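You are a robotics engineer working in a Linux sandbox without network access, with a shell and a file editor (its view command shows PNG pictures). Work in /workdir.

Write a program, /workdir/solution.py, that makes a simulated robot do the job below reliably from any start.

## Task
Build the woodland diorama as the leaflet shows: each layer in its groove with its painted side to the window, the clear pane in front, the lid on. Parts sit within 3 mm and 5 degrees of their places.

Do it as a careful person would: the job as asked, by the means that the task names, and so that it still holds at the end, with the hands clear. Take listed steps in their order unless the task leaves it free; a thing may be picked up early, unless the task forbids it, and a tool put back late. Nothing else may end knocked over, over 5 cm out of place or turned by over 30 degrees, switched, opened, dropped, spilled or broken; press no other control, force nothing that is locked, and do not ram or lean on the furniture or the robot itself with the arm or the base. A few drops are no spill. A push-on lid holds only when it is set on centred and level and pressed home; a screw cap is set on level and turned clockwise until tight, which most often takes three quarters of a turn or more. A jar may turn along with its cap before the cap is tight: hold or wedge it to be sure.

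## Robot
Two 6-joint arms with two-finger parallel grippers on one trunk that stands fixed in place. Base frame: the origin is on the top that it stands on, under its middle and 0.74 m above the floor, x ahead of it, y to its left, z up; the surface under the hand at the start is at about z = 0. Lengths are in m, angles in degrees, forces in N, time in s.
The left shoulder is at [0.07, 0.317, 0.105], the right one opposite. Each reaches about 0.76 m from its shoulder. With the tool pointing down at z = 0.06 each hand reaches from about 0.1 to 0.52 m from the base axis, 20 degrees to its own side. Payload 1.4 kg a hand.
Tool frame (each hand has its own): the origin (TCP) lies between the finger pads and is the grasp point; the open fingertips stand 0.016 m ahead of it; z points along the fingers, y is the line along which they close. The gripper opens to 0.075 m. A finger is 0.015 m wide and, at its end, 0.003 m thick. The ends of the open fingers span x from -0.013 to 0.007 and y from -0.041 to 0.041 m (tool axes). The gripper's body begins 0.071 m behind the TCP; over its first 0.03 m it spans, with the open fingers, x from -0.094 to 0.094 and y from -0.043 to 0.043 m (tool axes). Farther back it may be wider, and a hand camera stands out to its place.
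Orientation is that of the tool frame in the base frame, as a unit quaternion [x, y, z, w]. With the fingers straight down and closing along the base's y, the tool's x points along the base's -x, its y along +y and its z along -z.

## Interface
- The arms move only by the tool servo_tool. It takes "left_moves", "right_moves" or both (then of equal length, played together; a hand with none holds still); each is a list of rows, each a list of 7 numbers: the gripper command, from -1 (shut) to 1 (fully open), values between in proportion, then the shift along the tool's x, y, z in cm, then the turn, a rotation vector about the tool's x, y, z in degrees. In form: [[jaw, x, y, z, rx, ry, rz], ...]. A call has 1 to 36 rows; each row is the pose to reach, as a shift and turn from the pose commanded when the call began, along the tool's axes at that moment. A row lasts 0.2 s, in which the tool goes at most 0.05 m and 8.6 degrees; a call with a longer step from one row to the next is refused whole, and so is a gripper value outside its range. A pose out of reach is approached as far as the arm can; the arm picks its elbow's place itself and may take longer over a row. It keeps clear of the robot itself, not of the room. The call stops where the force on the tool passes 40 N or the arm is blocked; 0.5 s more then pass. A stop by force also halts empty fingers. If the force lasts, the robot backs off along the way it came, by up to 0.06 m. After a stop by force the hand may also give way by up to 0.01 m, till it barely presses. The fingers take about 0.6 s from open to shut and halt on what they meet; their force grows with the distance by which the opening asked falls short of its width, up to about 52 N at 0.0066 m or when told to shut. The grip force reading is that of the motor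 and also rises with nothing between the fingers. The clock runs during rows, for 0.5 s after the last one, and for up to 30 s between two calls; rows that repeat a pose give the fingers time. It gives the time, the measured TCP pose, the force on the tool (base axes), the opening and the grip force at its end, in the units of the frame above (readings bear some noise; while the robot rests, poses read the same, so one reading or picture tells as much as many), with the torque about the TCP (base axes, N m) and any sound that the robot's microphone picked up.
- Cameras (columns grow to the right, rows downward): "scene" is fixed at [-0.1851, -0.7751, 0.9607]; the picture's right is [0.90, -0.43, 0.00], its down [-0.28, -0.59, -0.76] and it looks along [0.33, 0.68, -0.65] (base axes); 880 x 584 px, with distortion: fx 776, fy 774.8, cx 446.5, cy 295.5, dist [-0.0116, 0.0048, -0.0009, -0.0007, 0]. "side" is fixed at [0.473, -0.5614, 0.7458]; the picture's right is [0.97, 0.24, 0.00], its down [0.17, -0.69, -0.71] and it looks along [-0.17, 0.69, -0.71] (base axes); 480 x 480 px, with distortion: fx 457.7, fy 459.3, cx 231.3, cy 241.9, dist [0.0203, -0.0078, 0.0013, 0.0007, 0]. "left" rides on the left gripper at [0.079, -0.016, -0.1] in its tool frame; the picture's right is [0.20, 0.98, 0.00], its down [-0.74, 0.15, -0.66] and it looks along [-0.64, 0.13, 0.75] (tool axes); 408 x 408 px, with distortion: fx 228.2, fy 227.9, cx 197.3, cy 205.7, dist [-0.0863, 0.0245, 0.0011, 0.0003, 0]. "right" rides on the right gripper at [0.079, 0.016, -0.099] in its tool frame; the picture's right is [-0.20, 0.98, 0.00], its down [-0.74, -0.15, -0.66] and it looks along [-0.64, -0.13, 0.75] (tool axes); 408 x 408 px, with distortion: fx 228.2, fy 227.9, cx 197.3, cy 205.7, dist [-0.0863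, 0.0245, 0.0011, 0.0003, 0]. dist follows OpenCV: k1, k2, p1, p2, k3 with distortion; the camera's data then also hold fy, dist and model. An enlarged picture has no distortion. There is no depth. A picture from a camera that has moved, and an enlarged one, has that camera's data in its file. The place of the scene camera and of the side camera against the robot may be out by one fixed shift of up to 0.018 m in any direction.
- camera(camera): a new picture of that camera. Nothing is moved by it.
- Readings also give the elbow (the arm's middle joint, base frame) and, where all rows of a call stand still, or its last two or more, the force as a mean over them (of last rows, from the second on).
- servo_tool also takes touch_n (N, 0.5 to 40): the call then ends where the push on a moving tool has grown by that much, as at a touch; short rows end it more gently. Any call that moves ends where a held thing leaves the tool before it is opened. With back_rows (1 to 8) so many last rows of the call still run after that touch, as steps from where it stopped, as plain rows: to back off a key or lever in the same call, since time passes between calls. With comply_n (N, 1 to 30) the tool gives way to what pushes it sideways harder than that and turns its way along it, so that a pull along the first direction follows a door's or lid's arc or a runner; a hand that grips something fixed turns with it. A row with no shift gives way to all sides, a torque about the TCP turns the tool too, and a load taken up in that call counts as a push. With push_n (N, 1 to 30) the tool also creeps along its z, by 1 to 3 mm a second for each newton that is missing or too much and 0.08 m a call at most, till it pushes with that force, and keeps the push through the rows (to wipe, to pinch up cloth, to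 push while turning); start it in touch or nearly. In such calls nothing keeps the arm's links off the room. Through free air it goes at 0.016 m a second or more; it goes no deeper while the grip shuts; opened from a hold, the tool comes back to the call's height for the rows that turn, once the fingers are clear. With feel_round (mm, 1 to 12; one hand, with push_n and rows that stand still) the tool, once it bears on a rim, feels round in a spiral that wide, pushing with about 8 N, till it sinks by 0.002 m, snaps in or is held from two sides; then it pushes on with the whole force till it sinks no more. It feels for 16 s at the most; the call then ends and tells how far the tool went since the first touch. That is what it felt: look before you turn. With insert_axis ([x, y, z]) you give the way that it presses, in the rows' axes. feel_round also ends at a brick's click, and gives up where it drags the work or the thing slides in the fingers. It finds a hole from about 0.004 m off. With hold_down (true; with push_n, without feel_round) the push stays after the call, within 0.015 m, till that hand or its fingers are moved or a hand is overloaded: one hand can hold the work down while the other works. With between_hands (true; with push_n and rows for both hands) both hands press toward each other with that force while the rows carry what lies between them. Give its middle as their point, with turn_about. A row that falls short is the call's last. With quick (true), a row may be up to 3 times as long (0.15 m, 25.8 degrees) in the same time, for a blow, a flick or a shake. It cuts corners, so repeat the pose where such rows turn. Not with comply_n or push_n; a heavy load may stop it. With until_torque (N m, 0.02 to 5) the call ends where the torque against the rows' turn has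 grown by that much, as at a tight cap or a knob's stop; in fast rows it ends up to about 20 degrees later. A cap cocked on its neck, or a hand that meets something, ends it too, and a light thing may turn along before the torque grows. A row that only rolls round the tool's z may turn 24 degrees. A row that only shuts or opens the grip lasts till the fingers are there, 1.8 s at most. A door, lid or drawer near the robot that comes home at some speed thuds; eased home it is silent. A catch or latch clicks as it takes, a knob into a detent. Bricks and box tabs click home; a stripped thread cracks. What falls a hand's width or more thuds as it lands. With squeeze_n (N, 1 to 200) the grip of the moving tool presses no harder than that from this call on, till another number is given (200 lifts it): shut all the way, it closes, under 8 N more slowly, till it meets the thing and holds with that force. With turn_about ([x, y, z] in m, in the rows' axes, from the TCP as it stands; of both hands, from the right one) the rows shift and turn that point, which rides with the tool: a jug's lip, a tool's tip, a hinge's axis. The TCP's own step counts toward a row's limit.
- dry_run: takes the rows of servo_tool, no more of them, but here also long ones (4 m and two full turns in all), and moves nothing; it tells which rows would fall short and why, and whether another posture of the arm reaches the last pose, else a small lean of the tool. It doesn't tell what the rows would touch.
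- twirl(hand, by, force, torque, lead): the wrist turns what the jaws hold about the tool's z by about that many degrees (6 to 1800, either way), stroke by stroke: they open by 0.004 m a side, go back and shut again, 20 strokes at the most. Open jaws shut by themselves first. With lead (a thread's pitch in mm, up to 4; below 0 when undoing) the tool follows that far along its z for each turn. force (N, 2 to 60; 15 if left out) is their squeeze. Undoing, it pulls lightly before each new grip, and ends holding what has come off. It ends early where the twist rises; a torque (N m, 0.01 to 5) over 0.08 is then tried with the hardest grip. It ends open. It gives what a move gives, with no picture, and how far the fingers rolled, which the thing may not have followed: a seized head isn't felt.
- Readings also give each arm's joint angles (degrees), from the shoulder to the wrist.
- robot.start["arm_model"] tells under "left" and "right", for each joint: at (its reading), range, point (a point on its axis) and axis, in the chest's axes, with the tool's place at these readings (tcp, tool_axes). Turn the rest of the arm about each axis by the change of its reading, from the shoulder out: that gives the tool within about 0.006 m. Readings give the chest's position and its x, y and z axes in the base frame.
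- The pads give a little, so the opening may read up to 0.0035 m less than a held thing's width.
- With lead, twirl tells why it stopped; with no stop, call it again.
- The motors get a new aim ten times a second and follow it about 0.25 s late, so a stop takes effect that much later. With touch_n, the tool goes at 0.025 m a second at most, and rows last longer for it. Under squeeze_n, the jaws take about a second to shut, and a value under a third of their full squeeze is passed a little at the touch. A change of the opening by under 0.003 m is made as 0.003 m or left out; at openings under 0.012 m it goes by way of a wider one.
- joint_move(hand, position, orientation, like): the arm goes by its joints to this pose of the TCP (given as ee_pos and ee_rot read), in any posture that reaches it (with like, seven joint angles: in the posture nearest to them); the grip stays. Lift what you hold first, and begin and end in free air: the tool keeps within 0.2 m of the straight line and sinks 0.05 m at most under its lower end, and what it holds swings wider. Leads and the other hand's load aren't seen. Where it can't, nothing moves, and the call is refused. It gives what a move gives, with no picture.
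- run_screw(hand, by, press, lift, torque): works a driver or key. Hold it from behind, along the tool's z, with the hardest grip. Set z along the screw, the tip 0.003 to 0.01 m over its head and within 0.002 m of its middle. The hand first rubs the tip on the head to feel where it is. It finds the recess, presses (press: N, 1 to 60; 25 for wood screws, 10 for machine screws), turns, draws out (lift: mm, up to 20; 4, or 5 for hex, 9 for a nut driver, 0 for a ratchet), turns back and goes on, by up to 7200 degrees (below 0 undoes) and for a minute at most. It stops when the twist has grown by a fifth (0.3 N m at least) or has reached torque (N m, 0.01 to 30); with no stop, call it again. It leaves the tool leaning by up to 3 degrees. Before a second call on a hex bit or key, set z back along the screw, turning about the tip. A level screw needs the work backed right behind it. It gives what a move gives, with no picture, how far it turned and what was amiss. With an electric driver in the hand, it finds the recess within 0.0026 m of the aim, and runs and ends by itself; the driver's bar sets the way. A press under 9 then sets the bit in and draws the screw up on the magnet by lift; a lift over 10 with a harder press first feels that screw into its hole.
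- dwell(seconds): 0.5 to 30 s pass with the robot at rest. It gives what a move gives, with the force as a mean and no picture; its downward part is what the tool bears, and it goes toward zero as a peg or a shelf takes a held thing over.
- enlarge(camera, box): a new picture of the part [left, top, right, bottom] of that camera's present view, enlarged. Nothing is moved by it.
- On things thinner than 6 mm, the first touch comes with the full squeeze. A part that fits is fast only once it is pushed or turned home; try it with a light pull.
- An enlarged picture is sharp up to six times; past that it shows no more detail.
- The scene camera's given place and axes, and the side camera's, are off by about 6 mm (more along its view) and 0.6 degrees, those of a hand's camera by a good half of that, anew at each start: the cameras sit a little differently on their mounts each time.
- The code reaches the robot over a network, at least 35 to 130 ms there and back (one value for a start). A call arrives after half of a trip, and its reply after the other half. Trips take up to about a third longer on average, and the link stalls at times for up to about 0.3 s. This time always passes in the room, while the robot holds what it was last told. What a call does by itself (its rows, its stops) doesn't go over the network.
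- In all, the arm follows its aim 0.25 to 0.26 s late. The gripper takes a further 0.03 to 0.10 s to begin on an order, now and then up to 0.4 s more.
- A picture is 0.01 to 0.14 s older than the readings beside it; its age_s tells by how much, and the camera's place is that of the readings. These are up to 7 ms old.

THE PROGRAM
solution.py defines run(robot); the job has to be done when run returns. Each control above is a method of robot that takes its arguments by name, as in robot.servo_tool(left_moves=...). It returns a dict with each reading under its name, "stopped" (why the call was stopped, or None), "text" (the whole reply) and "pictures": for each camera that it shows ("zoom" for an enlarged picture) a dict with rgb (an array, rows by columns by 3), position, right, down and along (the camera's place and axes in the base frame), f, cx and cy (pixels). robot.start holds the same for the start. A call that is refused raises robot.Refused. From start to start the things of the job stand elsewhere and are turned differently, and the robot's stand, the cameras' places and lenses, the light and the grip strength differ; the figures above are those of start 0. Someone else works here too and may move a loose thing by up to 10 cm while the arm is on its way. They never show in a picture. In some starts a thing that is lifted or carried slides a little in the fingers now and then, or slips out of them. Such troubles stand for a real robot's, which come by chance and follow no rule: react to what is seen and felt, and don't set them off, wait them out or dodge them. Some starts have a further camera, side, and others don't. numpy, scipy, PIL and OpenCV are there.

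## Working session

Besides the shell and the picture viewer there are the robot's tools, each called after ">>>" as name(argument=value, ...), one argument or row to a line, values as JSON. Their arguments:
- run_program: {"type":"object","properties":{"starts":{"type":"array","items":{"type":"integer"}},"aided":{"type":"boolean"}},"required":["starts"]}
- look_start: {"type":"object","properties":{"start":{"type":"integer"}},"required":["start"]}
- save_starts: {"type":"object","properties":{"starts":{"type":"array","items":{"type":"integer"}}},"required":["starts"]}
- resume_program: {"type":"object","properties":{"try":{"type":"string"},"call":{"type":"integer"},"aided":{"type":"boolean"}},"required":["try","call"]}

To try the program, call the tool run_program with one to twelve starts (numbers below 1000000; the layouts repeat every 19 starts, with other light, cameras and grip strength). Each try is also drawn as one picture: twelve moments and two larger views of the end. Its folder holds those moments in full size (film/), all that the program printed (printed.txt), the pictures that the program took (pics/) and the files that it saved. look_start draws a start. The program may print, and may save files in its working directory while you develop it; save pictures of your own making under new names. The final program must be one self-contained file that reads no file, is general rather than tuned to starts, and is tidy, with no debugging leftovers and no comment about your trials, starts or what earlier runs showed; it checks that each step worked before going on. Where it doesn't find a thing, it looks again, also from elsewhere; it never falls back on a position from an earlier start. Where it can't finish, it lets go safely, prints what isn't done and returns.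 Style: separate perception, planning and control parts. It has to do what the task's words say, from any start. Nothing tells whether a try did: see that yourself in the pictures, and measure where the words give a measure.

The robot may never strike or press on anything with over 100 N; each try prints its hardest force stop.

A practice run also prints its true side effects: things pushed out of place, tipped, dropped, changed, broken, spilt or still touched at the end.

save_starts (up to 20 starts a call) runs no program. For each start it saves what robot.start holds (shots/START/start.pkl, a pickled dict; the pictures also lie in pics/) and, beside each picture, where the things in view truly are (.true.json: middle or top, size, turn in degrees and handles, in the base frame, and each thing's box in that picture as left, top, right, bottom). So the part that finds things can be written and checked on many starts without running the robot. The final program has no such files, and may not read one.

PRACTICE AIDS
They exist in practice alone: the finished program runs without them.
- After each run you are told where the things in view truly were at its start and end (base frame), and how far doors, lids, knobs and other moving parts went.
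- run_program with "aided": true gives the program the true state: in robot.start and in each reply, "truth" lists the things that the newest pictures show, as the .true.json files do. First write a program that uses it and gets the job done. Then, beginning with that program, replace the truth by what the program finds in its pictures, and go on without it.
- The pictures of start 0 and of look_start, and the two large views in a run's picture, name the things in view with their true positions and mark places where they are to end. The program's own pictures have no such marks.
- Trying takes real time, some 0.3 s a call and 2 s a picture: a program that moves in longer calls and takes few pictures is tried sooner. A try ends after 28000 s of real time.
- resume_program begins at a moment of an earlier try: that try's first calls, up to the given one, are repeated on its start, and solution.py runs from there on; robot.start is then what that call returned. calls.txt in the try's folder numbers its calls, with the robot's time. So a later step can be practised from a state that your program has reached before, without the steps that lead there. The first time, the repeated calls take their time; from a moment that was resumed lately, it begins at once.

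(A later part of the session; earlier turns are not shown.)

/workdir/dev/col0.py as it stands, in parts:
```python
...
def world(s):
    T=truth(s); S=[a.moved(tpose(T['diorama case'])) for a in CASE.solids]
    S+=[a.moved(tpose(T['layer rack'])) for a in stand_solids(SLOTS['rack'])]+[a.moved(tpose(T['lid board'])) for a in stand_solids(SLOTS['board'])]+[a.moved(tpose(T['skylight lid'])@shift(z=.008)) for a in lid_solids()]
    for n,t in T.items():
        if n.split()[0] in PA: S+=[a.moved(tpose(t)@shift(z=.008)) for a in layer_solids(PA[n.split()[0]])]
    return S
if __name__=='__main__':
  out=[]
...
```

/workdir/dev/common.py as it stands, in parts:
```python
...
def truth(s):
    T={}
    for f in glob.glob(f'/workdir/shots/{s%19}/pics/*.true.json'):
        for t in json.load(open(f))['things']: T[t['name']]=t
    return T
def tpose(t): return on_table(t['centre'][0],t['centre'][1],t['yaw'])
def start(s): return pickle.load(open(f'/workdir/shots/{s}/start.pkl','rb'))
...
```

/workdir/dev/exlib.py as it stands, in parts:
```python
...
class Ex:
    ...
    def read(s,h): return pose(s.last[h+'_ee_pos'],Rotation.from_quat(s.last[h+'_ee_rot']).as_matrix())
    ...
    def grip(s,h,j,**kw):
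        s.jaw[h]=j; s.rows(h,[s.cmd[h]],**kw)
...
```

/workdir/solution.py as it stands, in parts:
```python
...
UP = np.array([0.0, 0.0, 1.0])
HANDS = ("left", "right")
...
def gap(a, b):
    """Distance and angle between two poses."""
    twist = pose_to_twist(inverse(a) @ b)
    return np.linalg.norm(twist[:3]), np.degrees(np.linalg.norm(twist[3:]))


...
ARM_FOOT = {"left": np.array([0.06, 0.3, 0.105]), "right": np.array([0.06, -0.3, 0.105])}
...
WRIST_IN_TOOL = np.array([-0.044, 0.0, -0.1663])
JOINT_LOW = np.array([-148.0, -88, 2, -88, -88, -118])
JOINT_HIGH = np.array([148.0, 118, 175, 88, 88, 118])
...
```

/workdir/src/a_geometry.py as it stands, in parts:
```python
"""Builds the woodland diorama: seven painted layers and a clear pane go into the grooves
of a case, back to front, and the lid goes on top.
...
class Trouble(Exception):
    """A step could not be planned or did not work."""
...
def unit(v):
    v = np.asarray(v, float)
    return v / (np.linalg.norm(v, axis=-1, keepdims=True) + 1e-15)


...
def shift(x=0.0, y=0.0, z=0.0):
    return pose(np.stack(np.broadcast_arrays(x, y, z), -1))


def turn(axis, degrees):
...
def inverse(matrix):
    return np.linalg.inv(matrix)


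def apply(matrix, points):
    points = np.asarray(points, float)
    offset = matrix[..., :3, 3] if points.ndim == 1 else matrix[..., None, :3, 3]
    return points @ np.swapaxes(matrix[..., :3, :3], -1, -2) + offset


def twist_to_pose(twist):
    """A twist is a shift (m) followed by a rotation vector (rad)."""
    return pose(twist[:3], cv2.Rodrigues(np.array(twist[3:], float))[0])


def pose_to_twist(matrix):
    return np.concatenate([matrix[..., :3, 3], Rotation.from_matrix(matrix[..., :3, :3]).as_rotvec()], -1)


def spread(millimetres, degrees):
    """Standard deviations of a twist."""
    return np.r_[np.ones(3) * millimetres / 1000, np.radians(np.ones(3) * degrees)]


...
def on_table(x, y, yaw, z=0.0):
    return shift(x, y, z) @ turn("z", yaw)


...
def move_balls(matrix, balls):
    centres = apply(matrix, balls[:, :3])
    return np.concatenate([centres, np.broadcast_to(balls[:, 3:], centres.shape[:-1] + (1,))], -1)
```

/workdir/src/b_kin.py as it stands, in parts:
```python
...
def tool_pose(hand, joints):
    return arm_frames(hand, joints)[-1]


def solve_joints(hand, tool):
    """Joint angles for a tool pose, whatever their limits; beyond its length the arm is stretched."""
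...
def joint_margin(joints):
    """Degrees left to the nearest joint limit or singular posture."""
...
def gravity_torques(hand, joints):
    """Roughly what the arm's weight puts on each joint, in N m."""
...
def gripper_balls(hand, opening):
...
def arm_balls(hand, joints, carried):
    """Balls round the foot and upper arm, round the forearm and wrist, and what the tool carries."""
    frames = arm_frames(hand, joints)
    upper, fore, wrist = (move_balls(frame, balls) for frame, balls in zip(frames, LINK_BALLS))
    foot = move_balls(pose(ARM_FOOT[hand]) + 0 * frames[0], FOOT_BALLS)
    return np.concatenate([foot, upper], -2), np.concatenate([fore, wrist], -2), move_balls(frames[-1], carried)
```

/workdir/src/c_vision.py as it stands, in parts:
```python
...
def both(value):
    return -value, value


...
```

View /workdir/v/a.png

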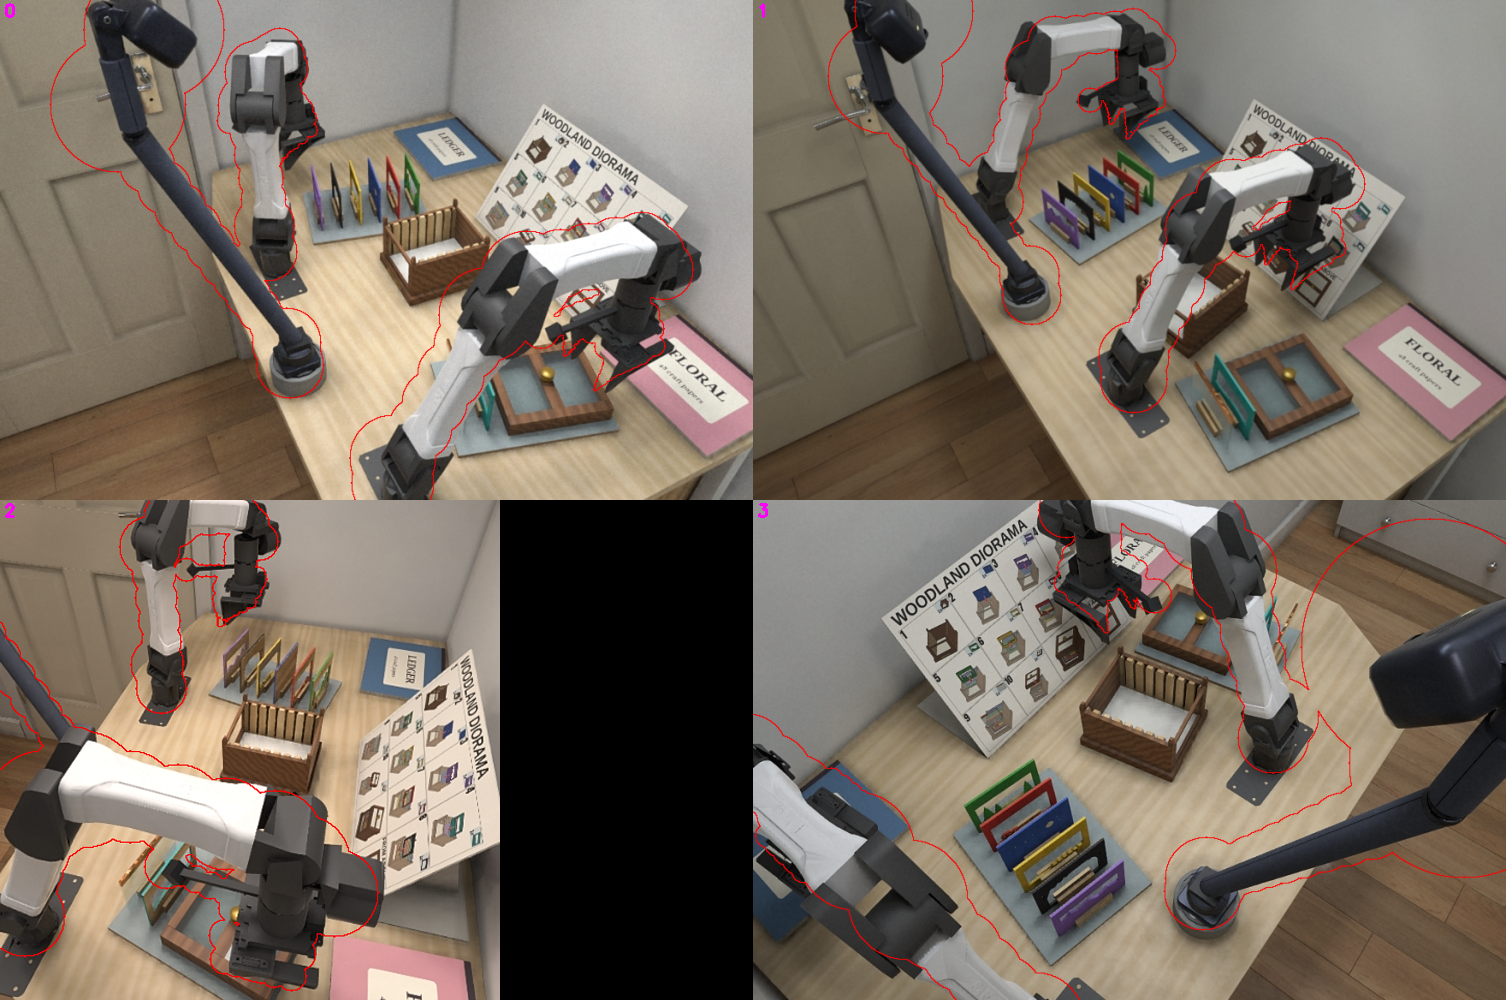

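```bash
cd /workdir && rm src/c_vision.py src/d_models.py && cat > src/c_kit.py <<'EOF'


# ======================================================================
# The kit. A thing's x runs along the layers, y from the window to the
# back, z up from its underside.
# ======================================================================

# Materials. SCENERY is the cut-out middle of a layer: it may hide things, and has no known edges.
(BACKGROUND, SCENERY, DARK_WOOD, PALE_WOOD, FLOOR, BOARD, BRASS, PAPER,
 BLUE, PURPLE, TEAL, GREEN, YELLOW, RED, BLACK, COPPER, ANY_PAINT) = range(17)

# The leaflet's order, from the back groove to the front one. The pane has a copper band on top.
LAYERS = {"blue layer": BLUE, "purple layer": PURPLE, "teal layer": TEAL, "green layer": GREEN,
          "yellow layer": YELLOW, "red layer": RED, "black layer": BLACK, "clear pane": COPPER}

GROOVE_PITCH, GROOVE_HALF, RIB_FACE, WALL_INSIDE, WALL_OUTSIDE = 0.02, 0.0026, 0.0598, 0.0659, 0.0738
END_INSIDE, END_OUTSIDE, CASE_FLOOR, CASE_RIM, POST_TOP = 0.08, 0.0858, 0.02, 0.103, 0.123
LAYER_HALF, LAYER_HEIGHT, LAYER_FACE = 0.065, 0.1, 0.002
BOARD_TOP, HOLDER_TOP = 0.008, 0.028
SLOTS = {"rack": (np.arange(6) - 2.5) * 0.045, "board": np.array([-0.122, -0.08])}
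LID_SKIRT, LID_HEIGHT, KNOB_MIDDLE, KNOB_RADIUS = 0.024, 0.029, 0.045, 0.013
LID_ON_BOARD = shift(y=0.042, z=BOARD_TOP)

# Where each part belongs in the case, in the order of the work.
SEATS = {name: shift(y=(3.5 - k) * GROOVE_PITCH, z=CASE_FLOOR) for k, name in enumerate(LAYERS)}
SEATS["lid"] = shift(z=POST_TOP - LID_SKIRT)

Solid = namedtuple("Solid", "corners material")


def corners(xs, ys, zs):
    return np.array(list(product(xs, ys, zs)), float)


def prism(outline, axis, ends):
    return np.array([np.insert(np.array(point, float), axis, end) for point in outline for end in ends])


def block(xs, ys, zs):
    """An obstacle: the pose of its middle and its half sizes."""
    points = corners(xs, ys, zs)
    return pose(points.mean(0)), np.ptp(points, axis=0) / 2


class Model:
    """How a thing looks (convex solids, with marks along their edges) and the blocks that it fills."""

    def __init__(self, solids, blocks, spacing=0.008, lowest_mark=-1.0):
        self.solids, self.blocks = solids, blocks
        self.materials = np.array([solid.material for solid in solids])
        everything = np.concatenate([solid.corners for solid in solids])
        self.bounds = corners(*zip(everything.min(0), everything.max(0)))
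        self.middle, self.radius = self.bounds.mean(0), np.linalg.norm(np.ptp(everything, axis=0)) / 2
        self.planes = [np.unique(ConvexHull(solid.corners).equations.round(8) + 0.0, axis=0) for solid in solids]
        marks = []
        for solid, planes in zip(solids, self.planes):
            touching = (np.abs(solid.corners @ planes[:, :3].T + planes[:, 3]) < 1e-6).astype(int)
            for a, b in solid.corners[np.argwhere(np.triu(touching @ touching.T, 1) >= 2)]:
                count = int(np.linalg.norm(b - a) / spacing + 0.8) * (solid.material != SCENERY)
                marks += [np.r_[a + (b - a) * (k + 0.5) / count, unit(b - a)] for k in range(count)]
        marks = np.array([mark for mark in marks if mark[2] > lowest_mark])
        marks = marks[np.unique((marks[:, :3] / 0.0005).round(), axis=0, return_index=True)[1]]
        self.points, self.tangents = marks[:, :3], marks[:, 3:]

    def first_hit(self, eye, rays):
        """The multiple of each ray at which it meets the thing (infinite if it misses), and the material."""
        depth, material = np.full(len(rays), np.inf), np.full(len(rays), BACKGROUND)
        near = np.nonzero(np.linalg.norm(np.cross(unit(rays), self.middle - eye), axis=1) < self.radius)[0]
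        rays = rays[near].T
        for planes, kind in zip(self.planes, self.materials):
            slope = planes[:, :3] @ rays + 1e-12
            cut = -(planes[:, :3] @ eye + planes[:, 3])[:, None] / slope
            entry = np.where(slope < 0, cut, 0).max(0)
            hit = (entry < np.where(slope > 0, cut, np.inf).min(0)) & (entry < depth[near])
            depth[near[hit]], material[near[hit]] = entry[hit], kind
        return depth, material


def case_model():
    low, front, back = 0.01, (-END_INSIDE, -END_OUTSIDE), (END_INSIDE, END_OUTSIDE)
    solids = [Solid(corners(both(0.08), both(0.092), (0, 0.0192)), DARK_WOOD),
              Solid(corners(both(RIB_FACE), both(END_INSIDE), (low, CASE_FLOOR)), FLOOR),
              Solid(corners(both(WALL_INSIDE), back, (low, CASE_RIM)), DARK_WOOD),
              Solid(corners(both(WALL_INSIDE), front, (low, 0.03)), DARK_WOOD),
              Solid(corners(both(WALL_INSIDE), front, (0.095, CASE_RIM)), DARK_WOOD)]
    blocks = [block(both(0.08), both(0.092), (0, CASE_FLOOR)),
              block(both(WALL_OUTSIDE), front, (0, CASE_RIM)), block(both(WALL_OUTSIDE), back, (0, CASE_RIM))]
    for side in both(1):
        wall, rib = (side * WALL_INSIDE, side * WALL_OUTSIDE), (side * RIB_FACE, side * WALL_INSIDE)
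        skin, shoulder = side * (RIB_FACE + 0.0001), CASE_RIM - 0.0047
        solids += [Solid(corners(wall, both(END_OUTSIDE), (low, CASE_RIM)), DARK_WOOD),
                   Solid(corners((side * 0.0558, wall[0]), front, (low, CASE_RIM)), DARK_WOOD)]
        blocks.append(block((rib[0], wall[1]), both(END_OUTSIDE), (0, CASE_RIM)))
        for middle in np.arange(-4, 5) * GROOVE_PITCH:
            wide, narrow = (np.clip(middle + np.array(both(half)), -END_INSIDE, END_INSIDE)
                            for half in (GROOVE_PITCH / 2 - GROOVE_HALF, 0.0051))
            # A rib is pale, but its flanks lie in the groove's shadow.
            solids += [Solid(corners((rib[0], skin), wide, (CASE_FLOOR, shoulder)), PALE_WOOD),
                       Solid(corners((skin, rib[1]), wide, (CASE_FLOOR, shoulder)), DARK_WOOD),
                       Solid(np.r_[corners(rib, wide, [shoulder]), corners(rib, narrow, [CASE_RIM])], PALE_WOOD)]
        for end in both(1):
            post = (end * 0.0778, end * END_OUTSIDE)
            tip = corners((side * 0.0662, side * 0.071), (end * 0.078, end * 0.0828), [POST_TOP])
            solids.append(Solid(np.r_[corners(wall, post, (CASE_RIM, 0.1155)), tip], DARK_WOOD))
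            blocks.append(block(wall, post, (0, POST_TOP)))
    return Model(solids, blocks, lowest_mark=0.002)


def layer_model(paint):
    blocks = [block(both(LAYER_HALF), both(LAYER_FACE), (0, LAYER_HEIGHT))]
    if paint == COPPER:
        return Model([Solid(corners(both(LAYER_HALF), both(LAYER_FACE), (0.088, LAYER_HEIGHT)), paint)], blocks, 0.002)
    inner, bar, foot = 0.054, 0.074, 0.008
    outlines = [product(both(LAYER_HALF), (bar, LAYER_HEIGHT)),
                product((inner, LAYER_HALF), (foot, bar)), product((-inner, -LAYER_HALF), (foot, bar)),
                [(side * x, z) for side in both(1) for x, z in ((0.062, 0), (LAYER_HALF, 0.003), (LAYER_HALF, foot))]]
    skin = LAYER_FACE - 0.0001
    solids = [Solid(prism(outline, 1, faces), material) for outline in map(list, outlines)
              for faces, material in (((-LAYER_FACE, skin), paint), ((skin, LAYER_FACE), PALE_WOOD))]
    return Model(solids + [Solid(corners(both(inner), both(LAYER_FACE), (foot, bar)), SCENERY)], blocks, 0.004)


def stand_model(slots):
    holders = [Solid(corners(both(0.035), (y + side * GROOVE_HALF, y + side * 0.0086), (BOARD_TOP, HOLDER_TOP)),
                     PALE_WOOD) for y in slots for side in both(1)]
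    blocks = [block(both(0.035), (y - 0.0086, y + 0.0086), (0, HOLDER_TOP)) for y in slots]
    return Model([Solid(corners(both(0.1), both(0.14), (0, BOARD_TOP)), BOARD)] + holders,
                 [block(both(0.1), both(0.14), (0, BOARD_TOP))] + blocks, lowest_mark=0.006)


def lid_model():
    angles = np.radians(np.arange(0, 360, 20))
    circle, top = np.c_[np.cos(angles), np.sin(angles)], (LID_SKIRT, LID_HEIGHT)
    solids = [Solid(corners(both(0.061), both(0.009), top), DARK_WOOD),
              Solid(prism(KNOB_RADIUS * circle, 2, (LID_HEIGHT, 0.055)), SCENERY)]
    for side in both(1):
        solids += [Solid(corners((side * 0.0605, side * 0.079), both(0.091), top), DARK_WOOD),
                   Solid(corners(both(0.079), (side * 0.076, side * 0.091), top), DARK_WOOD),
                   Solid(corners((side * 0.075, side * 0.079), both(0.091), (0, LID_SKIRT)), DARK_WOOD),
                   Solid(corners(both(0.079), (side * 0.087, side * 0.091), (0, LID_SKIRT)), DARK_WOOD)]
    blocks = [block(both(0.079), both(0.091), (0, LID_HEIGHT)), block(both(0.012), both(0.012), (0, 0.055))]
    return Model(solids, blocks, 0.005)


def leaflet_model():
    """A sloping sheet on an easel; the wall stands right behind it."""
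    sheet = shift(y=-0.0965) @ turn("x", -27)
    middle, half = block(both(0.215), (0, 0.2), (0, 0.3))
    blocks = [(sheet @ middle, half), block(both(0.215), (0.03, 0.1), (0, 0.265))]
    return Model([Solid(apply(sheet, corners(both(0.21), (0, 0.001), (0, 0.297))), PAPER)], blocks)


MODELS = {"case": case_model(), "lid": lid_model(), "leaflet": leaflet_model(),
          **{name: stand_model(slots) for name, slots in SLOTS.items()},
          **{name: layer_model(paint) for name, paint in LAYERS.items()}}
EOF
cat > src/f_world.py <<'EOF'


# ======================================================================
# Perception: what is believed about the things, the arms and the cameras
# ======================================================================

Thing = namedtuple("Thing", "parent rest")

ON_TABLE = spread((25, 25, 0.2), (0.05, 0.05, 6))
IN_SLOT = spread((3, 0.5, 0.3), (1.5, 0.2, 0.5))
MODEL_ERROR = spread(0.2, 0.1)
JOINT_PLAY = np.array([0.15, 0.12, 0.15, 0.25, 0.25, 0.3])


class World:
    """One Kalman filter over the things' poses and the errors of the arms and cameras.

    A thing rides on its parent: the table (None), another thing or a hand.
    """

    def __init__(self, start):
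        self.mean, self.cov, self.places = np.zeros(0), np.zeros((0, 0)), {}
        self.things, self.motors, self.opening = {}, {}, {}
        self.cameras = {name: View(name, picture) for name, picture in start["pictures"].items()}
        self.mounts = {hand: inverse(read_pose(start, hand)) @ self.cameras[hand].pose for hand in HANDS}
        for name in self.cameras:
            self.reset((name, "mount"), spread(3, 0.4) if name in HANDS else spread(12, 0.7))
        for hand in HANDS:
            self.reset((hand, "offset"), [1.2, 1.5, 2, 2, 2, 2])
            self.reset((hand, "sag"), [0, 0.12, 0.2, 0.5, 0.5, 0.5])
            self.reset((hand, "slack"), [0, 0.2, 0.2, 0.4, 0.4, 0.4])
            self.reset((hand, "play"), JOINT_PLAY)
        self.note_readings(start)

    def reset(self, key, deviations):
        """Start some unknowns afresh, at zero."""
        if key not in self.places:
            self.places[key] = len(self.mean) + np.arange(len(deviations))
            self.mean, self.cov = np.pad(self.mean, (0, len(deviations))), np.pad(self.cov, (0, len(deviations)))
        self.fade(key, np.zeros(len(deviations)), deviations)

    def fade(self, key, keep, deviations):
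        """Keep only a share of what is known about some unknowns, and add doubt."""
        place = self.places[key]
        self.mean[place] *= keep
        self.cov[:, place] *= keep
        self.cov[place] *= keep[:, None]
        self.cov[place, place] += np.square(deviations)

    def doubt(self, name, deviations):
        self.fade(name, np.ones(6), deviations)

    def value(self, key):
        return self.mean[self.places[key]]

    def note_readings(self, readings):
        for hand in HANDS:
            motors = solve_joints(hand, read_pose(readings, hand))
            keep = np.exp(-np.abs(motors - self.motors.get(hand, motors)) / 20)
            self.fade((hand, "play"), keep, JOINT_PLAY * np.sqrt(1 - keep ** 2))
            self.motors[hand], self.opening[hand] = motors, round(readings[hand + "_width"], 3)

    def bend(self, hand, joints):
        """What the true joint angles have more than the motors read."""
        torques = gravity_torques(hand, joints)
        return (self.value((hand, "offset")) + self.value((hand, "play")) + self.value((hand, "sag")) * torques
                + self.value((hand, "slack")) * np.tanh(torques / 0.05))

    def joints(self, hand):
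        return self.motors[hand] + self.bend(hand, self.motors[hand])

    def motors_for(self, hand, joints):
        return joints - self.bend(hand, joints - self.bend(hand, joints))

    def mount(self, hand):
        return self.mounts[hand] @ twist_to_pose(self.value((hand, "mount")))

    def camera_pose(self, name):
        if name in HANDS:
            return self.pose(name) @ self.mount(name)
        return self.cameras[name].pose @ twist_to_pose(self.value((name, "mount")))

    def pose(self, name):
        """The true pose of a thing or of a hand's tool."""
        if name is None:
            return np.eye(4)
        if name in HANDS:
            return tool_pose(name, self.joints(name))
        thing = self.things[name]
        return self.pose(thing.parent) @ thing.rest @ twist_to_pose(self.value(name))

    def relative(self, name, base):
        return inverse(self.pose(base)) @ self.pose(name)

    def put(self, name, parent, rest, deviations):
        self.things[name] = Thing(parent, rest)
        self.reset(name, deviations)

    def riders(self, name):
        return [other for other, thing in self.things.items() if thing.parent == name]

    def robot_balls(self, hand):
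        return np.concatenate(arm_balls(hand, self.joints(hand), gripper_balls(hand, self.opening[hand])))

    def sensitivity(self, measure):
        """A pose that depends on the unknowns, how its twist changes with them, and its covariance."""
        expected = measure()
        back, slopes = inverse(expected), np.zeros((6, len(self.mean)))
        for place in self.places.values():
            kept = self.mean[place]
            self.mean[place] = kept + 1e-5
            matters = np.abs(measure() - expected).max() > 1e-12
            for index, nudge in zip(place, np.eye(6) * 1e-5) if matters else ():
                self.mean[place] = kept + nudge
                slopes[:, index] = (back @ measure())[(0, 1, 2, 2, 0, 1), (3, 3, 3, 1, 2, 0)] / 1e-5
            self.mean[place] = kept
        return expected, slopes, slopes @ self.cov @ slopes.T + np.diag(MODEL_ERROR ** 2)

    def learn(self, measure, found, remaining):
        """Take in that a pose was found to be so, with this remaining covariance."""
        before = self.mean.copy()
        for _ in range(2):
            expected, slopes, prior = self.sensitivity(measure)
            gain = self.cov @ slopes.T @ np.linalg.inv(prior)
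            self.mean = before + gain @ (pose_to_twist(inverse(expected) @ found) + slopes @ (self.mean - before))
        noise = np.linalg.inv(np.eye(6) + remaining @ prior)
        self.cov = self.cov - self.cov @ slopes.T @ noise @ remaining @ slopes @ self.cov
        self.cov = (self.cov + self.cov.T) / 2


def read_pose(readings, hand):
    return pose(readings[hand + "_ee_pos"], Rotation.from_quat(readings[hand + "_ee_rot"]).as_matrix())
EOF
cat > src/d_view.py <<'EOF'


# ======================================================================
# Perception: pictures and colours
# ======================================================================

class View:
    """A picture and its camera as reported. The camera's axes are right, down and along."""

    def __init__(self, camera, picture):
        self.camera, self.rgb = camera, np.asarray(picture["rgb"])
        axes = np.c_[picture["right"], picture["down"], picture["along"]]
        self.pose = pose(picture["position"], Rotation.from_matrix(axes).as_matrix())
        self.focal = np.array([picture["f"], picture.get("fy", picture["f"])], float)
        self.centre = np.array([picture["cx"], picture["cy"]], float)
        self.dist = np.asarray(picture.get("dist", np.zeros(5)), float)
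        self.size = np.array(self.rgb.shape[1::-1])
        self.smooth = cv2.GaussianBlur(self.rgb.astype(np.float32), (0, 0), 0.6)

    def pixels(self, points):
        """Where points, given in the camera's frame, show in the picture."""
        flat = points[..., :2] / np.maximum(points[..., 2:], 1e-3)
        if self.dist.any():
            k1, k2, p1, p2 = self.dist[:4]
            x, y = flat[..., 0], flat[..., 1]
            r2 = np.minimum(x * x + y * y, 3.0)
            flat = flat * (1 + k1 * r2 + k2 * r2 * r2)[..., None] + np.stack(
                [2 * p1 * x * y + p2 * (r2 + 2 * x * x), p1 * (r2 + 2 * y * y) + 2 * p2 * x * y], -1)
        return flat * self.focal + self.centre

    def holds(self, pixels, border=2):
        return ((pixels >= border) & (pixels <= self.size - 1 - border)).all(-1)


def sample(image, pixels):
    """The image's values at pixel positions of any array shape."""
    flat = pixels.reshape(-1, 2).clip(-1e4, 1e4).astype(np.float32)
    padded = np.concatenate([flat, np.zeros((1024 - len(flat) % 1024, 2), np.float32)])
    values = cv2.remap(image, padded.reshape(-1, 1024, 2), None, cv2.INTER_LINEAR, borderMode=cv2.BORDER_REPLICATE)
    return values.reshape((-1,) + image.shape[2:])[:len(flat)].reshape(pixels.shape[:-1] + image.shape[2:])


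# Each material's colour in shade and in full light.
COLOURS = {DARK_WOOD: ((40, 26, 15), (135, 98, 72)), PALE_WOOD: ((110, 88, 52), (235, 205, 160)),
           FLOOR: ((120, 116, 108), (240, 240, 235)), BOARD: ((65, 72, 70), (165, 178, 178)),
           PAPER: ((140, 135, 122), (240, 235, 220)), BLUE: ((22, 38, 80), (70, 105, 185)),
           PURPLE: ((65, 40, 80), (160, 115, 190)), TEAL: ((8, 70, 62), (55, 170, 155)),
           GREEN: ((22, 62, 16), (75, 155, 65)), YELLOW: ((120, 95, 12), (240, 205, 65)),
           RED: ((95, 18, 14), (215, 65, 55)), BLACK: ((12, 12, 12), (42, 41, 40)),
           COPPER: ((105, 60, 28), (230, 155, 95))}


def tone(rgb):
    """Redness, blueness and lightness."""
    logs = np.log(np.asarray(rgb, np.float32) + 10)
    return np.stack([logs[..., 0] - logs[..., 1], logs[..., 2] - logs[..., 1], logs.max(-1)], -1)


def likeness(tones, material):
    """How well tones suit a material, from 0 to 1."""
    if material == ANY_PAINT:
        return np.max([likeness(tones, paint) for paint in LAYERS.values() if paint not in (BLACK, COPPER)], 0)
    shaded, lit = tone(COLOURS[material])
    hue_slack = 0.06 + 0.15 * np.linalg.norm(lit[:2])
    slack = np.array([hue_slack, hue_slack * 1.3, 0.3], np.float32)
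    offset, span = (tones - shaded) / slack, (lit - shaded) / slack
    share = np.clip(offset @ span / (span @ span), 0, 1)
    return 1 / (1 + (np.square(offset - share[..., None] * span).sum(-1) / 2.5) ** 2)
EOF
cat > src/h_plan.py <<'EOF'


# ======================================================================
# Planning: keeping clear, and paths
# ======================================================================

PATH_CLEARANCE, TRACK_CLEARANCE = 0.022, 0.001


def raised(swivel):
    """A posture high above everything, with the camera looking down in front of the arm."""
    return np.array([swivel, -10.0, 85, 70, 0, 0])


def ball_gaps(some, others):
    """The least gap between two sets of balls, or stacks of such sets."""
    a, b = some[..., :3], np.swapaxes(others[..., :3], -1, -2)
    squares = np.square(a).sum(-1)[..., None] + np.square(b).sum(-2)[..., None, :] - 2 * a @ b
    return (np.sqrt(squares.clip(0)) - some[..., 3:] - others[..., None, :, 3]).min((-1, -2))


@lru_cache(maxsize=None)
def part_balls(name):
    """Balls that fill the main block of a part."""
    middle, half = MODELS[name].blocks[0]
    radius = half.min()
    grid = corners(*(np.linspace(radius - size, size - radius, int(np.ceil((size - radius) / 0.009)) + 1)
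                     for size in half))
    return move_balls(middle, np.c_[grid, np.full(len(grid), radius)])


def room_blocks(world):
    """The table, and walls just beyond the space that the work is seen to take up."""
    points = np.concatenate([[(0.5, -0.56, 0), (0.5, 0.56, 0)]] + [
        apply(world.pose(name), MODELS[name].bounds) for name in world.riders(None)])
    far, left, right = points[:, 0].max(), points[:, 1].max() + 0.1, points[:, 1].min() - 0.1
    return [block(both(2), both(2), (-1, 0)), block((far, 2), both(2), both(2)),
            block(both(2), (left, 2), both(2)), block(both(2), (-2, right), both(2))]


class Space:
    """The room that one arm has, with its fingers at some opening."""

    def __init__(self, world, hand, opening, without=(), partner=None):
        """Things, or the other hand, named in without do not count; partner stands in for the other arm."""
        self.world, self.hand, self.gripper = world, hand, gripper_balls(hand, opening)
        held = world.riders(hand)
        self.load = np.concatenate([np.zeros((0, 4))] + [
            move_balls(world.relative(name, hand), part_balls(name)) for name in held if name not in without])
        blocks = room_blocks(world) + [(world.pose(name) @ middle, half) for name in world.things
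                                       if name not in without and name not in held
                                       for middle, half in MODELS[name].blocks]
        into = inverse(np.array([middle for middle, _ in blocks]))
        self.turns = into[:, :3, :3].transpose(1, 0, 2).reshape(-1, 3).astype(np.float32)
        self.shifts = into[:, :3, 3].T.reshape(-1, 1).astype(np.float32)
        self.halves = np.array([half for _, half in blocks]).T.reshape(-1, 1).astype(np.float32)
        if partner is None:
            other = OTHER[hand]
            partner = move_balls(pose(ARM_FOOT[other]), FOOT_BALLS) if other in without else world.robot_balls(other)
        self.balls = np.concatenate([POLE_BALLS, partner])

    def block_gaps(self, balls):
        centres = balls[..., :3].reshape(-1, 3).T.astype(np.float32)
        beyond = (np.abs(self.turns @ centres + self.shifts) - self.halves).clip(0)
        squares = np.square(beyond).reshape(3, -1, centres.shape[1]).sum(0).min(0)
        return (np.sqrt(squares).reshape(balls.shape[:-1]) - balls[..., 3]).min(-1)

    def clearance(self, joints):
        carried = np.concatenate([self.gripper, self.load])
        upper, fore, tool = arm_balls(self.hand, joints, carried)
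        moving = np.concatenate([upper[..., len(FOOT_BALLS) + 1:, :], fore, tool], -2)
        outer = tool[..., np.linalg.norm(carried[:, :3] - WRIST_IN_TOOL, axis=1) > 0.125, :]
        own = np.minimum(ball_gaps(tool, upper) + 0.005, ball_gaps(outer, fore) + 0.02)
        return np.min([self.block_gaps(moving), ball_gaps(moving, self.balls), own], 0)

    def margin(self, joints):
        return joint_margin(joints - self.world.bend(self.hand, joints))

    def path(self, start, goal):
        """Postures to go through by straight moves of the joints. Near a tight end, less room will do."""
        ends = np.array([start, goal])
        end_clearance, end_margin = self.clearance(ends), self.margin(ends).min()

        def free(a, b):
            joints = np.linspace(a, b, int(np.abs((b - a) * [1, 1, 1, 0.6, 0.5, 0.3]).sum() / 2.5) + 2)
            for part in joints[1::4], np.delete(joints, np.s_[1::4], 0):
                from_ends = np.linalg.norm(part[:, None] - ends, axis=2)
                needed = (end_clearance - 0.002 + 0.0004 * from_ends).min(1).clip(None, PATH_CLEARANCE)
                if self.margin(part).min() < min(2, end_margin - 0.5) or (self.clearance(part) < needed).any():
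                    return False
            return True

        if free(start, goal):
            return [start, goal]
        for share in 0.3, 0.6, 1.0:
            a, b = (end + share * (raised(end[0]) - end) for end in ends)
            if free(start, a) and free(b, goal) and free(a, b):
                return shortened([start, a, b, goal], free)
        return shortened(grow_trees(start, goal, free), free)


def grow_trees(start, goal, free):
    """Join two postures by growing a random tree of paths from each."""
    trees = [[start]], [[goal]]
    known = np.array([start, goal, raised(start[0])])

    def nearest(tree, target):
        return min(tree, key=lambda branch: np.linalg.norm(branch[-1] - target))

    for attempt in range(1200):
        room = 20 + attempt / 15
        target = RANDOM.uniform(np.maximum(known.min(0) - room, JOINT_LOW), np.minimum(known.max(0) + room, JOINT_HIGH))
        branch = nearest(trees[attempt % 2], target)
        new = branch[-1] + unit(target - branch[-1]) * RANDOM.uniform(5, 45)
        if free(branch[-1], new):
            trees[attempt % 2].append(branch + [new])
            facing = nearest(trees[1 - attempt % 2], new)
            if free(new, facing[-1]):
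                path = branch + [new] + facing[::-1]
                return path[::-1] if attempt % 2 else path
    raise Trouble("the arm has no free path")


def shortened(path, free):
    kept, index = [path[0]], 0
    while index < len(path) - 1:
        index = next((k for k in range(len(path) - 1, index + 1, -1) if free(path[index], path[k])), index + 1)
        kept.append(path[index])
    return kept


# ======================================================================
# Planning: grips, the tracks along which parts are lifted and set in,
# and passing a layer from hand to hand
# ======================================================================

# tools: poses of the tool on the part; exits: the way that the open hand leaves, in the part's axes.
Grips = namedtuple("Grips", "tools exits costs")
# Openings for taking and letting go, and heights: free of its stand, just above the case, clear of it.
Handling = namedtuple("Handling", "grips width wide narrow free entry hover")
BACK_OFF, HANDOVER_COST, BARRED = 0.045, 7.0, 1e6


def layer_grips():
    """Pinches near an edge, with the tool tilted in the layer's plane."""
    depth, found = 0.012, []
    edges = [(shift(z=LAYER_HEIGHT), (0, 0.025, 0.048), range(-45, 66, 5)),
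             (turn("y", 180), (0, 0.04), range(-45, 46, 15))]
    edges += [(shift(side * LAYER_HALF, 0, 0.087) @ turn("y", side * 90), (0,), range(-45, 46, 15)) for side in both(1)]
    for edge, offsets, tilts in edges:
        for offset, flip, tilt in product(sorted({way * size for size in offsets for way in both(1)}), (0, 180), tilts):
            tool = edge @ shift(offset, 0, -depth) @ turn("z", flip) @ turn("y", 180 + tilt) @ shift(z=-PINCH)
            found.append((tool, edge[:3, 2], 30 * abs(offset) + (tilt / 50) ** 2))
    return Grips(*map(np.array, zip(*found)))


def lid_grips():
    found = [(shift(z=KNOB_MIDDLE) @ turn("z", yaw) @ turn("y", 180 + tilt) @ shift(z=-PINCH), UP, (tilt / 30) ** 2)
             for yaw in range(0, 360, 15) for tilt in range(-30, 51, 10)]
    return Grips(*map(np.array, zip(*found)))


LAYER_HANDLING = Handling(layer_grips(), 2 * LAYER_FACE, 0.036, 0.013, 0.026, 0.088, 0.116)
LID_HANDLING = Handling(lid_grips(), 2 * KNOB_RADIUS, 0.06, 0.05, 0.02, 0.03, 0.045)


def handling_of(name):
    return LID_HANDLING if name == "lid" else LAYER_HANDLING


def rising_tracks(hand, name, base, straight, top):
    """Ways for a part to rise from a pose, each with a cost.

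    The wrist cannot point straight down far above the table, so above the height straight
    the part may lean, about its own length or about the wrist's axis.
    """
    heights = np.r_[np.linspace(0, straight, 4), np.linspace(straight, top, 7)[1:]]
    across = unit(np.cross(base[:3, 3] - ARM_FOOT[hand], UP))
    along = base[:3, 0] * np.sign(base[:3, 0] @ across)
    filling = part_balls(name)[:, :3] @ base[:3, :3].T
    for lean, axis in [(0, along)] + list(product((8, 16, 26), (along, across))):
        angles = np.radians(lean) * ((heights - straight) / (top - straight)).clip(0)
        leans = pose(rotation=Rotation.from_rotvec(angles[:, None] * axis).as_matrix())
        dip = filling[:, 2].min() - apply(leans, filling)[..., 2].min(1)
        yield pose(base[:3, 3] + (heights + dip)[:, None] * UP) @ leans @ pose(rotation=base[:3, :3]), lean / 12


def track_costs(space, track, tools, least_margin):
    """For each grip, how awkward it is to take a part along a track."""
    joints = solve_joints(space.hand, track[None] @ tools[:, None])
    margin, clearance = space.margin(joints).min(1), np.full(len(tools), -1.0)
    for index in np.nonzero(margin > least_margin)[0]:
        clearance[index] = space.clearance(joints[index, ::3]).min()
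    costs = (10 - margin).clip(0) / 2.5 + (0.008 - clearance).clip(0) * 500
    return np.where(clearance > TRACK_CLEARANCE, costs, BARRED)


def best_tracks(space, name, options, tools, least_margin):
    """For each grip, the cheapest of some tracks and its cost."""
    costs, tracks = np.full(len(tools), BARRED), [None] * len(tools)
    for track, extra in options:
        hopeful = np.nonzero(costs > extra + 1)[0]
        if len(hopeful) and space.block_gaps(move_balls(track[3:], part_balls(name))).min() > 0.003:
            for index, cost in zip(hopeful, extra + track_costs(space, track, tools[hopeful], least_margin)):
                if cost < costs[index]:
                    costs[index], tracks[index] = cost, track
    return costs, tracks


def lifting_tracks(world, hand, name, tools, least_margin=3.0):
    """Tracks that lift a part above its neighbours or, failing that, just out of its stand."""
    handling, base = handling_of(name), world.pose(name)
    space = Space(world, hand, handling.wide, (name, OTHER[hand]))
    crowded = any(gap(base, world.pose(other))[0] < 0.1 for other in LAYERS if other != name and other in world.things)
    options = list(rising_tracks(hand, name, base, handling.free, 0.12)) if crowded else []
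    options += [(track, cost + 2 * crowded) for track, cost in rising_tracks(hand, name, base, handling.free, 0.05)]
    return best_tracks(space, name, options, tools, least_margin)


def seating_tracks(world, hand, name, tools, least_margin=3.0):
    """Tracks between a part's seat and the air above the case."""
    handling = handling_of(name)
    space = Space(world, hand, handling.narrow, (name, OTHER[hand]))
    options = rising_tracks(hand, name, world.pose("case") @ SEATS[name], handling.entry, handling.hover)
    return best_tracks(space, name, options, tools, least_margin)


@lru_cache(maxsize=None)
def meeting_places():
    """Poses for a layer between the arms, and each hand's joint margin there with each grip."""
    count = 1200
    x, y, z, yaw, lean, swing = RANDOM.uniform((0.2, -0.15, 0.2, -140, -10, -70), (0.45, 0.15, 0.42, -40, 110, 70),
                                               (count, 6)).T
    places = on_table(x, y, yaw, z) @ turn("x", lean) @ turn("y", swing) @ shift(z=-LAYER_HEIGHT / 2)
    return places, {hand: np.array([joint_margin(solve_joints(hand, places @ tool))
                                    for tool in LAYER_HANDLING.grips.tools]) for hand in HANDS}


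def gripper_shadows(tools):
    """The cells of a layer's plane that the gripper sweeps, with some room, on its way to each grip."""
    cell, size = 0.005, 150
    shadows = np.zeros((len(tools), size, size), np.uint8)
    balls = np.unique(np.r_[gripper_balls("left", 0.0), [(*WRIST_IN_TOOL, 0.06)]] * [1, 0, 1, 1], axis=0)
    for shadow, tool in zip(shadows, tools):
        for x, _, z, radius in move_balls(tool @ shift(z=[0, -BACK_OFF / 2, -BACK_OFF]), balls).reshape(-1, 4) / cell:
            cv2.circle(shadow, (round(x + size / 2), round(z + size / 2)), round(radius + 1.6), 1, -1)
    return shadows.reshape(len(tools), -1).astype(np.float32)


@lru_cache(maxsize=None)
def grip_shadows():
    return gripper_shadows(LAYER_HANDLING.grips.tools)


@lru_cache(maxsize=None)
def passing_costs(giver):
    """The cost of passing a layer from each grip of one hand to each grip of the other."""
    margins = meeting_places()[1]
    shared = (margins[giver] > 12).astype(np.float32) @ (margins[OTHER[giver]] > 12).T
    apart = grip_shadows() @ grip_shadows().T == 0
    return np.where(apart & (shared >= 8), HANDOVER_COST + 20 / (shared + 1), BARRED)


def finishing_costs(seating, handovers):
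    """For each hand and grip, the cost of seating a layer with at most so many handovers."""
    costs = seating
    for _ in range(handovers):
        costs = {hand: np.minimum(seating[hand],
                                  (passing_costs(hand) + LAYER_HANDLING.grips.costs + costs[OTHER[hand]]).min(1))
                 for hand in HANDS}
    return costs


def choose_grip(world, name):
    """The hand that should pick a part up, and the tool's pose on the part."""
    grips = handling_of(name).grips
    lifting = {hand: lifting_tracks(world, hand, name, grips.tools)[0] + grips.costs for hand in HANDS}
    seating = {hand: seating_tracks(world, hand, name, grips.tools)[0] for hand in HANDS}
    costs = np.array([lifting[hand] + seating[hand] for hand in HANDS])
    if name in LAYERS and costs.min() > HANDOVER_COST:
        finishing = finishing_costs(seating, 2)
        costs = np.array([lifting[hand] + finishing[hand] for hand in HANDS])
    if costs.min() >= BARRED:
        raise Trouble(f"no grip takes the {name} to its place")
    hand, index = np.unravel_index(costs.argmin(), costs.shape)
    return HANDS[hand], grips.tools[index]
EOF
cat > dev/t_plan.py <<'EOF'
from common import *
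import time
def true_world(s):
    w=World(start(s)); T=truth(s); z=np.zeros(6)
    for n,t in T.items():
        k={'diorama case':'case','layer rack':'rack','lid board':'board','diorama leaflet':'leaflet'}.get(n)
        if k: w.put(k,None,tpose(t),z)
    if 'leaflet' not in w.things: w.put('leaflet',None,on_table(.62,.05,-90) if w.pose('case')[1,3]>0 else on_table(.55,-.2,-90),z)
    for n,t in T.items():
        k='lid' if n=='skylight lid' else next((l for l in LAYERS if l.split()[0]==n.split()[0]),None)
        if k:
            p='board' if k in('lid','teal layer','clear pane') else 'rack'; w.put(k,p,inverse(w.pose(p))@tpose(t)@shift(z=.008),z)
    return w
def desc(t):
    p=apply(t,[0,0,PINCH]); return f'f{int(t[1,1]<0)} t{np.degrees(np.arctan2(-t[2,0],-t[2,2])):.0f} ({p[0]*1000:.0f},{p[2]*1000:.0f})'
if __name__=='__main__':
  for s in map(int,sys.argv[1:]):
    w=true_world(s); o=f'{s:2d}'; t0=time.time()
    for n in SEATS:
        g=handling_of(n).grips
        L={h:lifting_tracks(w,h,n,g.tools)[0]+g.costs for h in HANDS}; S={h:seating_tracks(w,h,n,g.tools)[0] for h in HANDS}
        c=[np.array([L[h]+F[h] for h in HANDS]) for F in ([finishing_costs(S,k) for k in range(3)] if n!='lid' else [S])]
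        h,i=np.unravel_index(c[-1].argmin(),c[-1].shape)
        o+=f' | {HANDS[h][0]} {desc(g.tools[i])} '+'/'.join(dict.fromkeys(f'{min(99,x.min()):.0f}' for x in c))
        w.put(n,'case',SEATS[n],np.zeros(6))
    print(o,f'{time.time()-t0:.0f}s',flush=True)
EOF
cd dev; export OMP_NUM_THREADS=1 OPENBLAS_NUM_THREADS=1; (python3 t_plan.py 0 1 3 6 8 10 12 13 14 15 16 > /tmp/a.txt 2>&1 & python3 t_plan.py 2 5 7 9 11 17 18 >/tmp/b.txt 2>&1; wait); cat /tmp/a.txt /tmp/b.txt
```

```text
 0 | l f1 t30 (0,88) 99 | r f1 t60 (53,87) 5 | l f0 t45 (25,88) 6 | l f1 t10 (0,88) 99/21 | r f1 t75 (53,87) 99/12 | l f1 t-15 (48,88) 11 | r f1 t60 (53,87) 5 | r f1 t10 (0,88) 99 | r f0 t-40 (0,45) 6 6s
 1 | l f1 t30 (0,88) 99 | r f1 t75 (53,87) 99/10 | l f0 t45 (-53,87) 3 | l f0 t-5 (0,88) 99/18 | r f1 t75 (53,87) 99/11 | l f0 t15 (48,88) 9 | r f1 t75 (53,87) 99/9 | l f0 t75 (-53,87) 99 | r f1 t30 (0,45) 1 5s
 3 | l f1 t15 (0,88) 99 | l f0 t20 (48,88) 10 | l f0 t45 (-53,87) 3 | l f0 t-20 (-48,88) 99/19 | l f0 t20 (0,88) 7 | l f0 t20 (0,88) 6 | l f0 t15 (0,88) 6 | l f0 t75 (-53,87) 99 | r f0 t30 (0,45) 1 5s
 6 | l f1 t45 (0,88) 99 | r f1 t75 (53,87) 99/15 | l f0 t45 (25,88) 6 | l f0 t-5 (0,88) 99/21 | r f1 t75 (53,87) 99/12 | l f1 t15 (0,88) 99/19 | l f1 t-15 (48,88) 10 | r f1 t10 (0,88) 99 | r f0 t0 (0,45) 99 5s
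 8 | l f1 t35 (0,88) 99 | l f1 t30 (0,88) 99 | r f1 t45 (0,88) 8 | l f1 t40 (0,88) 99/22 | r f1 t75 (53,87) 99/14 | r f1 t75 (53,87) 99/12 | r f1 t75 (53,87) 99/13 | l f0 t75 (-53,87) 99 | r f0 t0 (0,45) 99 4s
10 | l f1 t15 (0,88) 99 | r f1 t60 (53,87) 5 | r f1 t45 (0,88) 5 | l f0 t-10 (0,88) 99 | r f1 t60 (53,87) 6 | l f0 t10 (-48,88) 99/15 | r f1 t60 (53,87) 3 | r f1 t10 (0,88) 99 | r f0 t0 (0,45) 99 4s
12 | r f1 t75 (53,87) 99 | r f1 t75 (53,87) 99/14 | r f1 t35 (0,88) 4 | l f1 t20 (0,88) 99/22 | l f1 t-15 (48,88) 12 | r f1 t75 (53,87) 99/13 | r f1 t75 (53,87) 99/14 | l f0 t75 (-53,87) 99 | r f1 t30 (0,45) 1 5s
13 | l f1 t5 (0,88) 99 | r f1 t60 (53,87) 6 | r f1 t45 (0,88) 7 | r f1 t45 (53,87) 99 | l f1 t-10 (-48,88) 99/15 | l f1 t-25 (0,88) 99/14 | l f1 t-25 (0,88) 99/13 | l f0 t75 (-53,87) 99 | r f0 t0 (0,45) 99 4s
14 | l f0 t-10 (0,88) 99 | l f0 t20 (48,88) 11 | l f0 t45 (-53,87) 3 | l f0 t-20 (-48,88) 99/20 | l f0 t20 (0,88) 7 | l f0 t20 (48,88) 8 | l f0 t15 (0,88) 6 | l f0 t75 (-53,87) 99 | r f1 t30 (0,45) 1 5s
15 | l f0 t-10 (0,88) 99 | r f1 t75 (53,87) 99/10 | r f1 t40 (0,88) 3 | l f1 t20 (0,88) 99/19 | l f0 t20 (48,88) 9 | l f0 t15 (48,88) 9 | l f0 t15 (48,88) 9 | r f1 t10 (0,88) 99 | r f1 t30 (0,45) 1 5s
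16 | l f1 t15 (0,88) 99 | r f1 t60 (53,87) 4 | r f1 t45 (0,88) 9 | l f0 t-20 (0,88) 99/24 | l f1 t-10 (-48,88) 99/16 | l f0 t10 (-48,88) 99/15 | l f0 t25 (48,88) 10 | l f0 t75 (-53,87) 99 | r f0 t0 (0,45) 99 4s
 2 | r f1 t75 (53,87) 99 | r f1 t30 (-25,88) 4 | r f0 t25 (0,88) 99/20 | r f1 t45 (0,88) 5 | r f1 t35 (-25,88) 4 | l f0 t60 (-53,87) 3 | r f1 t30 (-25,88) 4 | r f0 t5 (0,88) 99 | r f1 t20 (0,45) 0 5s
 5 | r f1 t75 (53,87) 99 | r f1 t75 (53,87) 99/11 | r f0 t-10 (48,88) 99/19 | l f0 t45 (-53,87) 4 | l f0 t45 (0,88) 4 | l f0 t45 (-53,87) 3 | l f0 t45 (-53,87) 3 | r f0 t15 (0,88) 99 | r f0 t20 (0,45) 0 3s
 7 | l f0 t75 (-53,87) 99 | r f1 t75 (53,87) 99/11 | r f0 t25 (0,88) 99 | l f0 t60 (-53,87) 3 | l f0 t60 (-53,87) 3 | l f0 t45 (-53,87) 3 | l f0 t45 (-25,88) 7 | r f0 t5 (0,88) 99 | r f0 t20 (0,45) 0 3s
 9 | l f0 t75 (-53,87) 99 | r f1 t75 (53,87) 99/11 | r f0 t30 (0,88) 99 | l f0 t60 (-53,87) 3 | l f0 t60 (-53,87) 3 | l f0 t60 (-53,87) 3 | l f0 t45 (-25,88) 5 | r f0 t10 (0,88) 99 | r f0 t20 (0,45) 0 2s
11 | l f0 t30 (0,88) 99 | l f0 t45 (0,88) 4 | r f0 t-10 (48,88) 99/17 | l f0 t45 (-53,87) 3 | l f0 t45 (-53,87) 3 | l f0 t45 (-53,87) 3 | l f0 t45 (0,88) 4 | r f0 t10 (0,88) 99 | r f0 t20 (0,45) 0 3s
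17 | r f1 t75 (53,87) 99 | r f1 t30 (0,88) 3 | r f1 t15 (-48,88) 13 | l f0 t60 (-53,87) 4 | r f1 t40 (0,88) 4 | l f0 t45 (-53,87) 3 | l f0 t45 (-53,87) 3 | r f0 t20 (0,88) 99 | r f1 t20 (0,45) 0 4s
18 | r f1 t75 (53,87) 99 | l f0 t45 (0,88) 5 | r f0 t30 (0,88) 99 | l f0 t45 (-53,87) 5 | l f0 t45 (0,88) 4 | l f0 t45 (-53,87) 3 | l f0 t45 (-53,87) 3 | r f0 t10 (0,88) 99 | r f0 t20 (0,45) 0 3s
```

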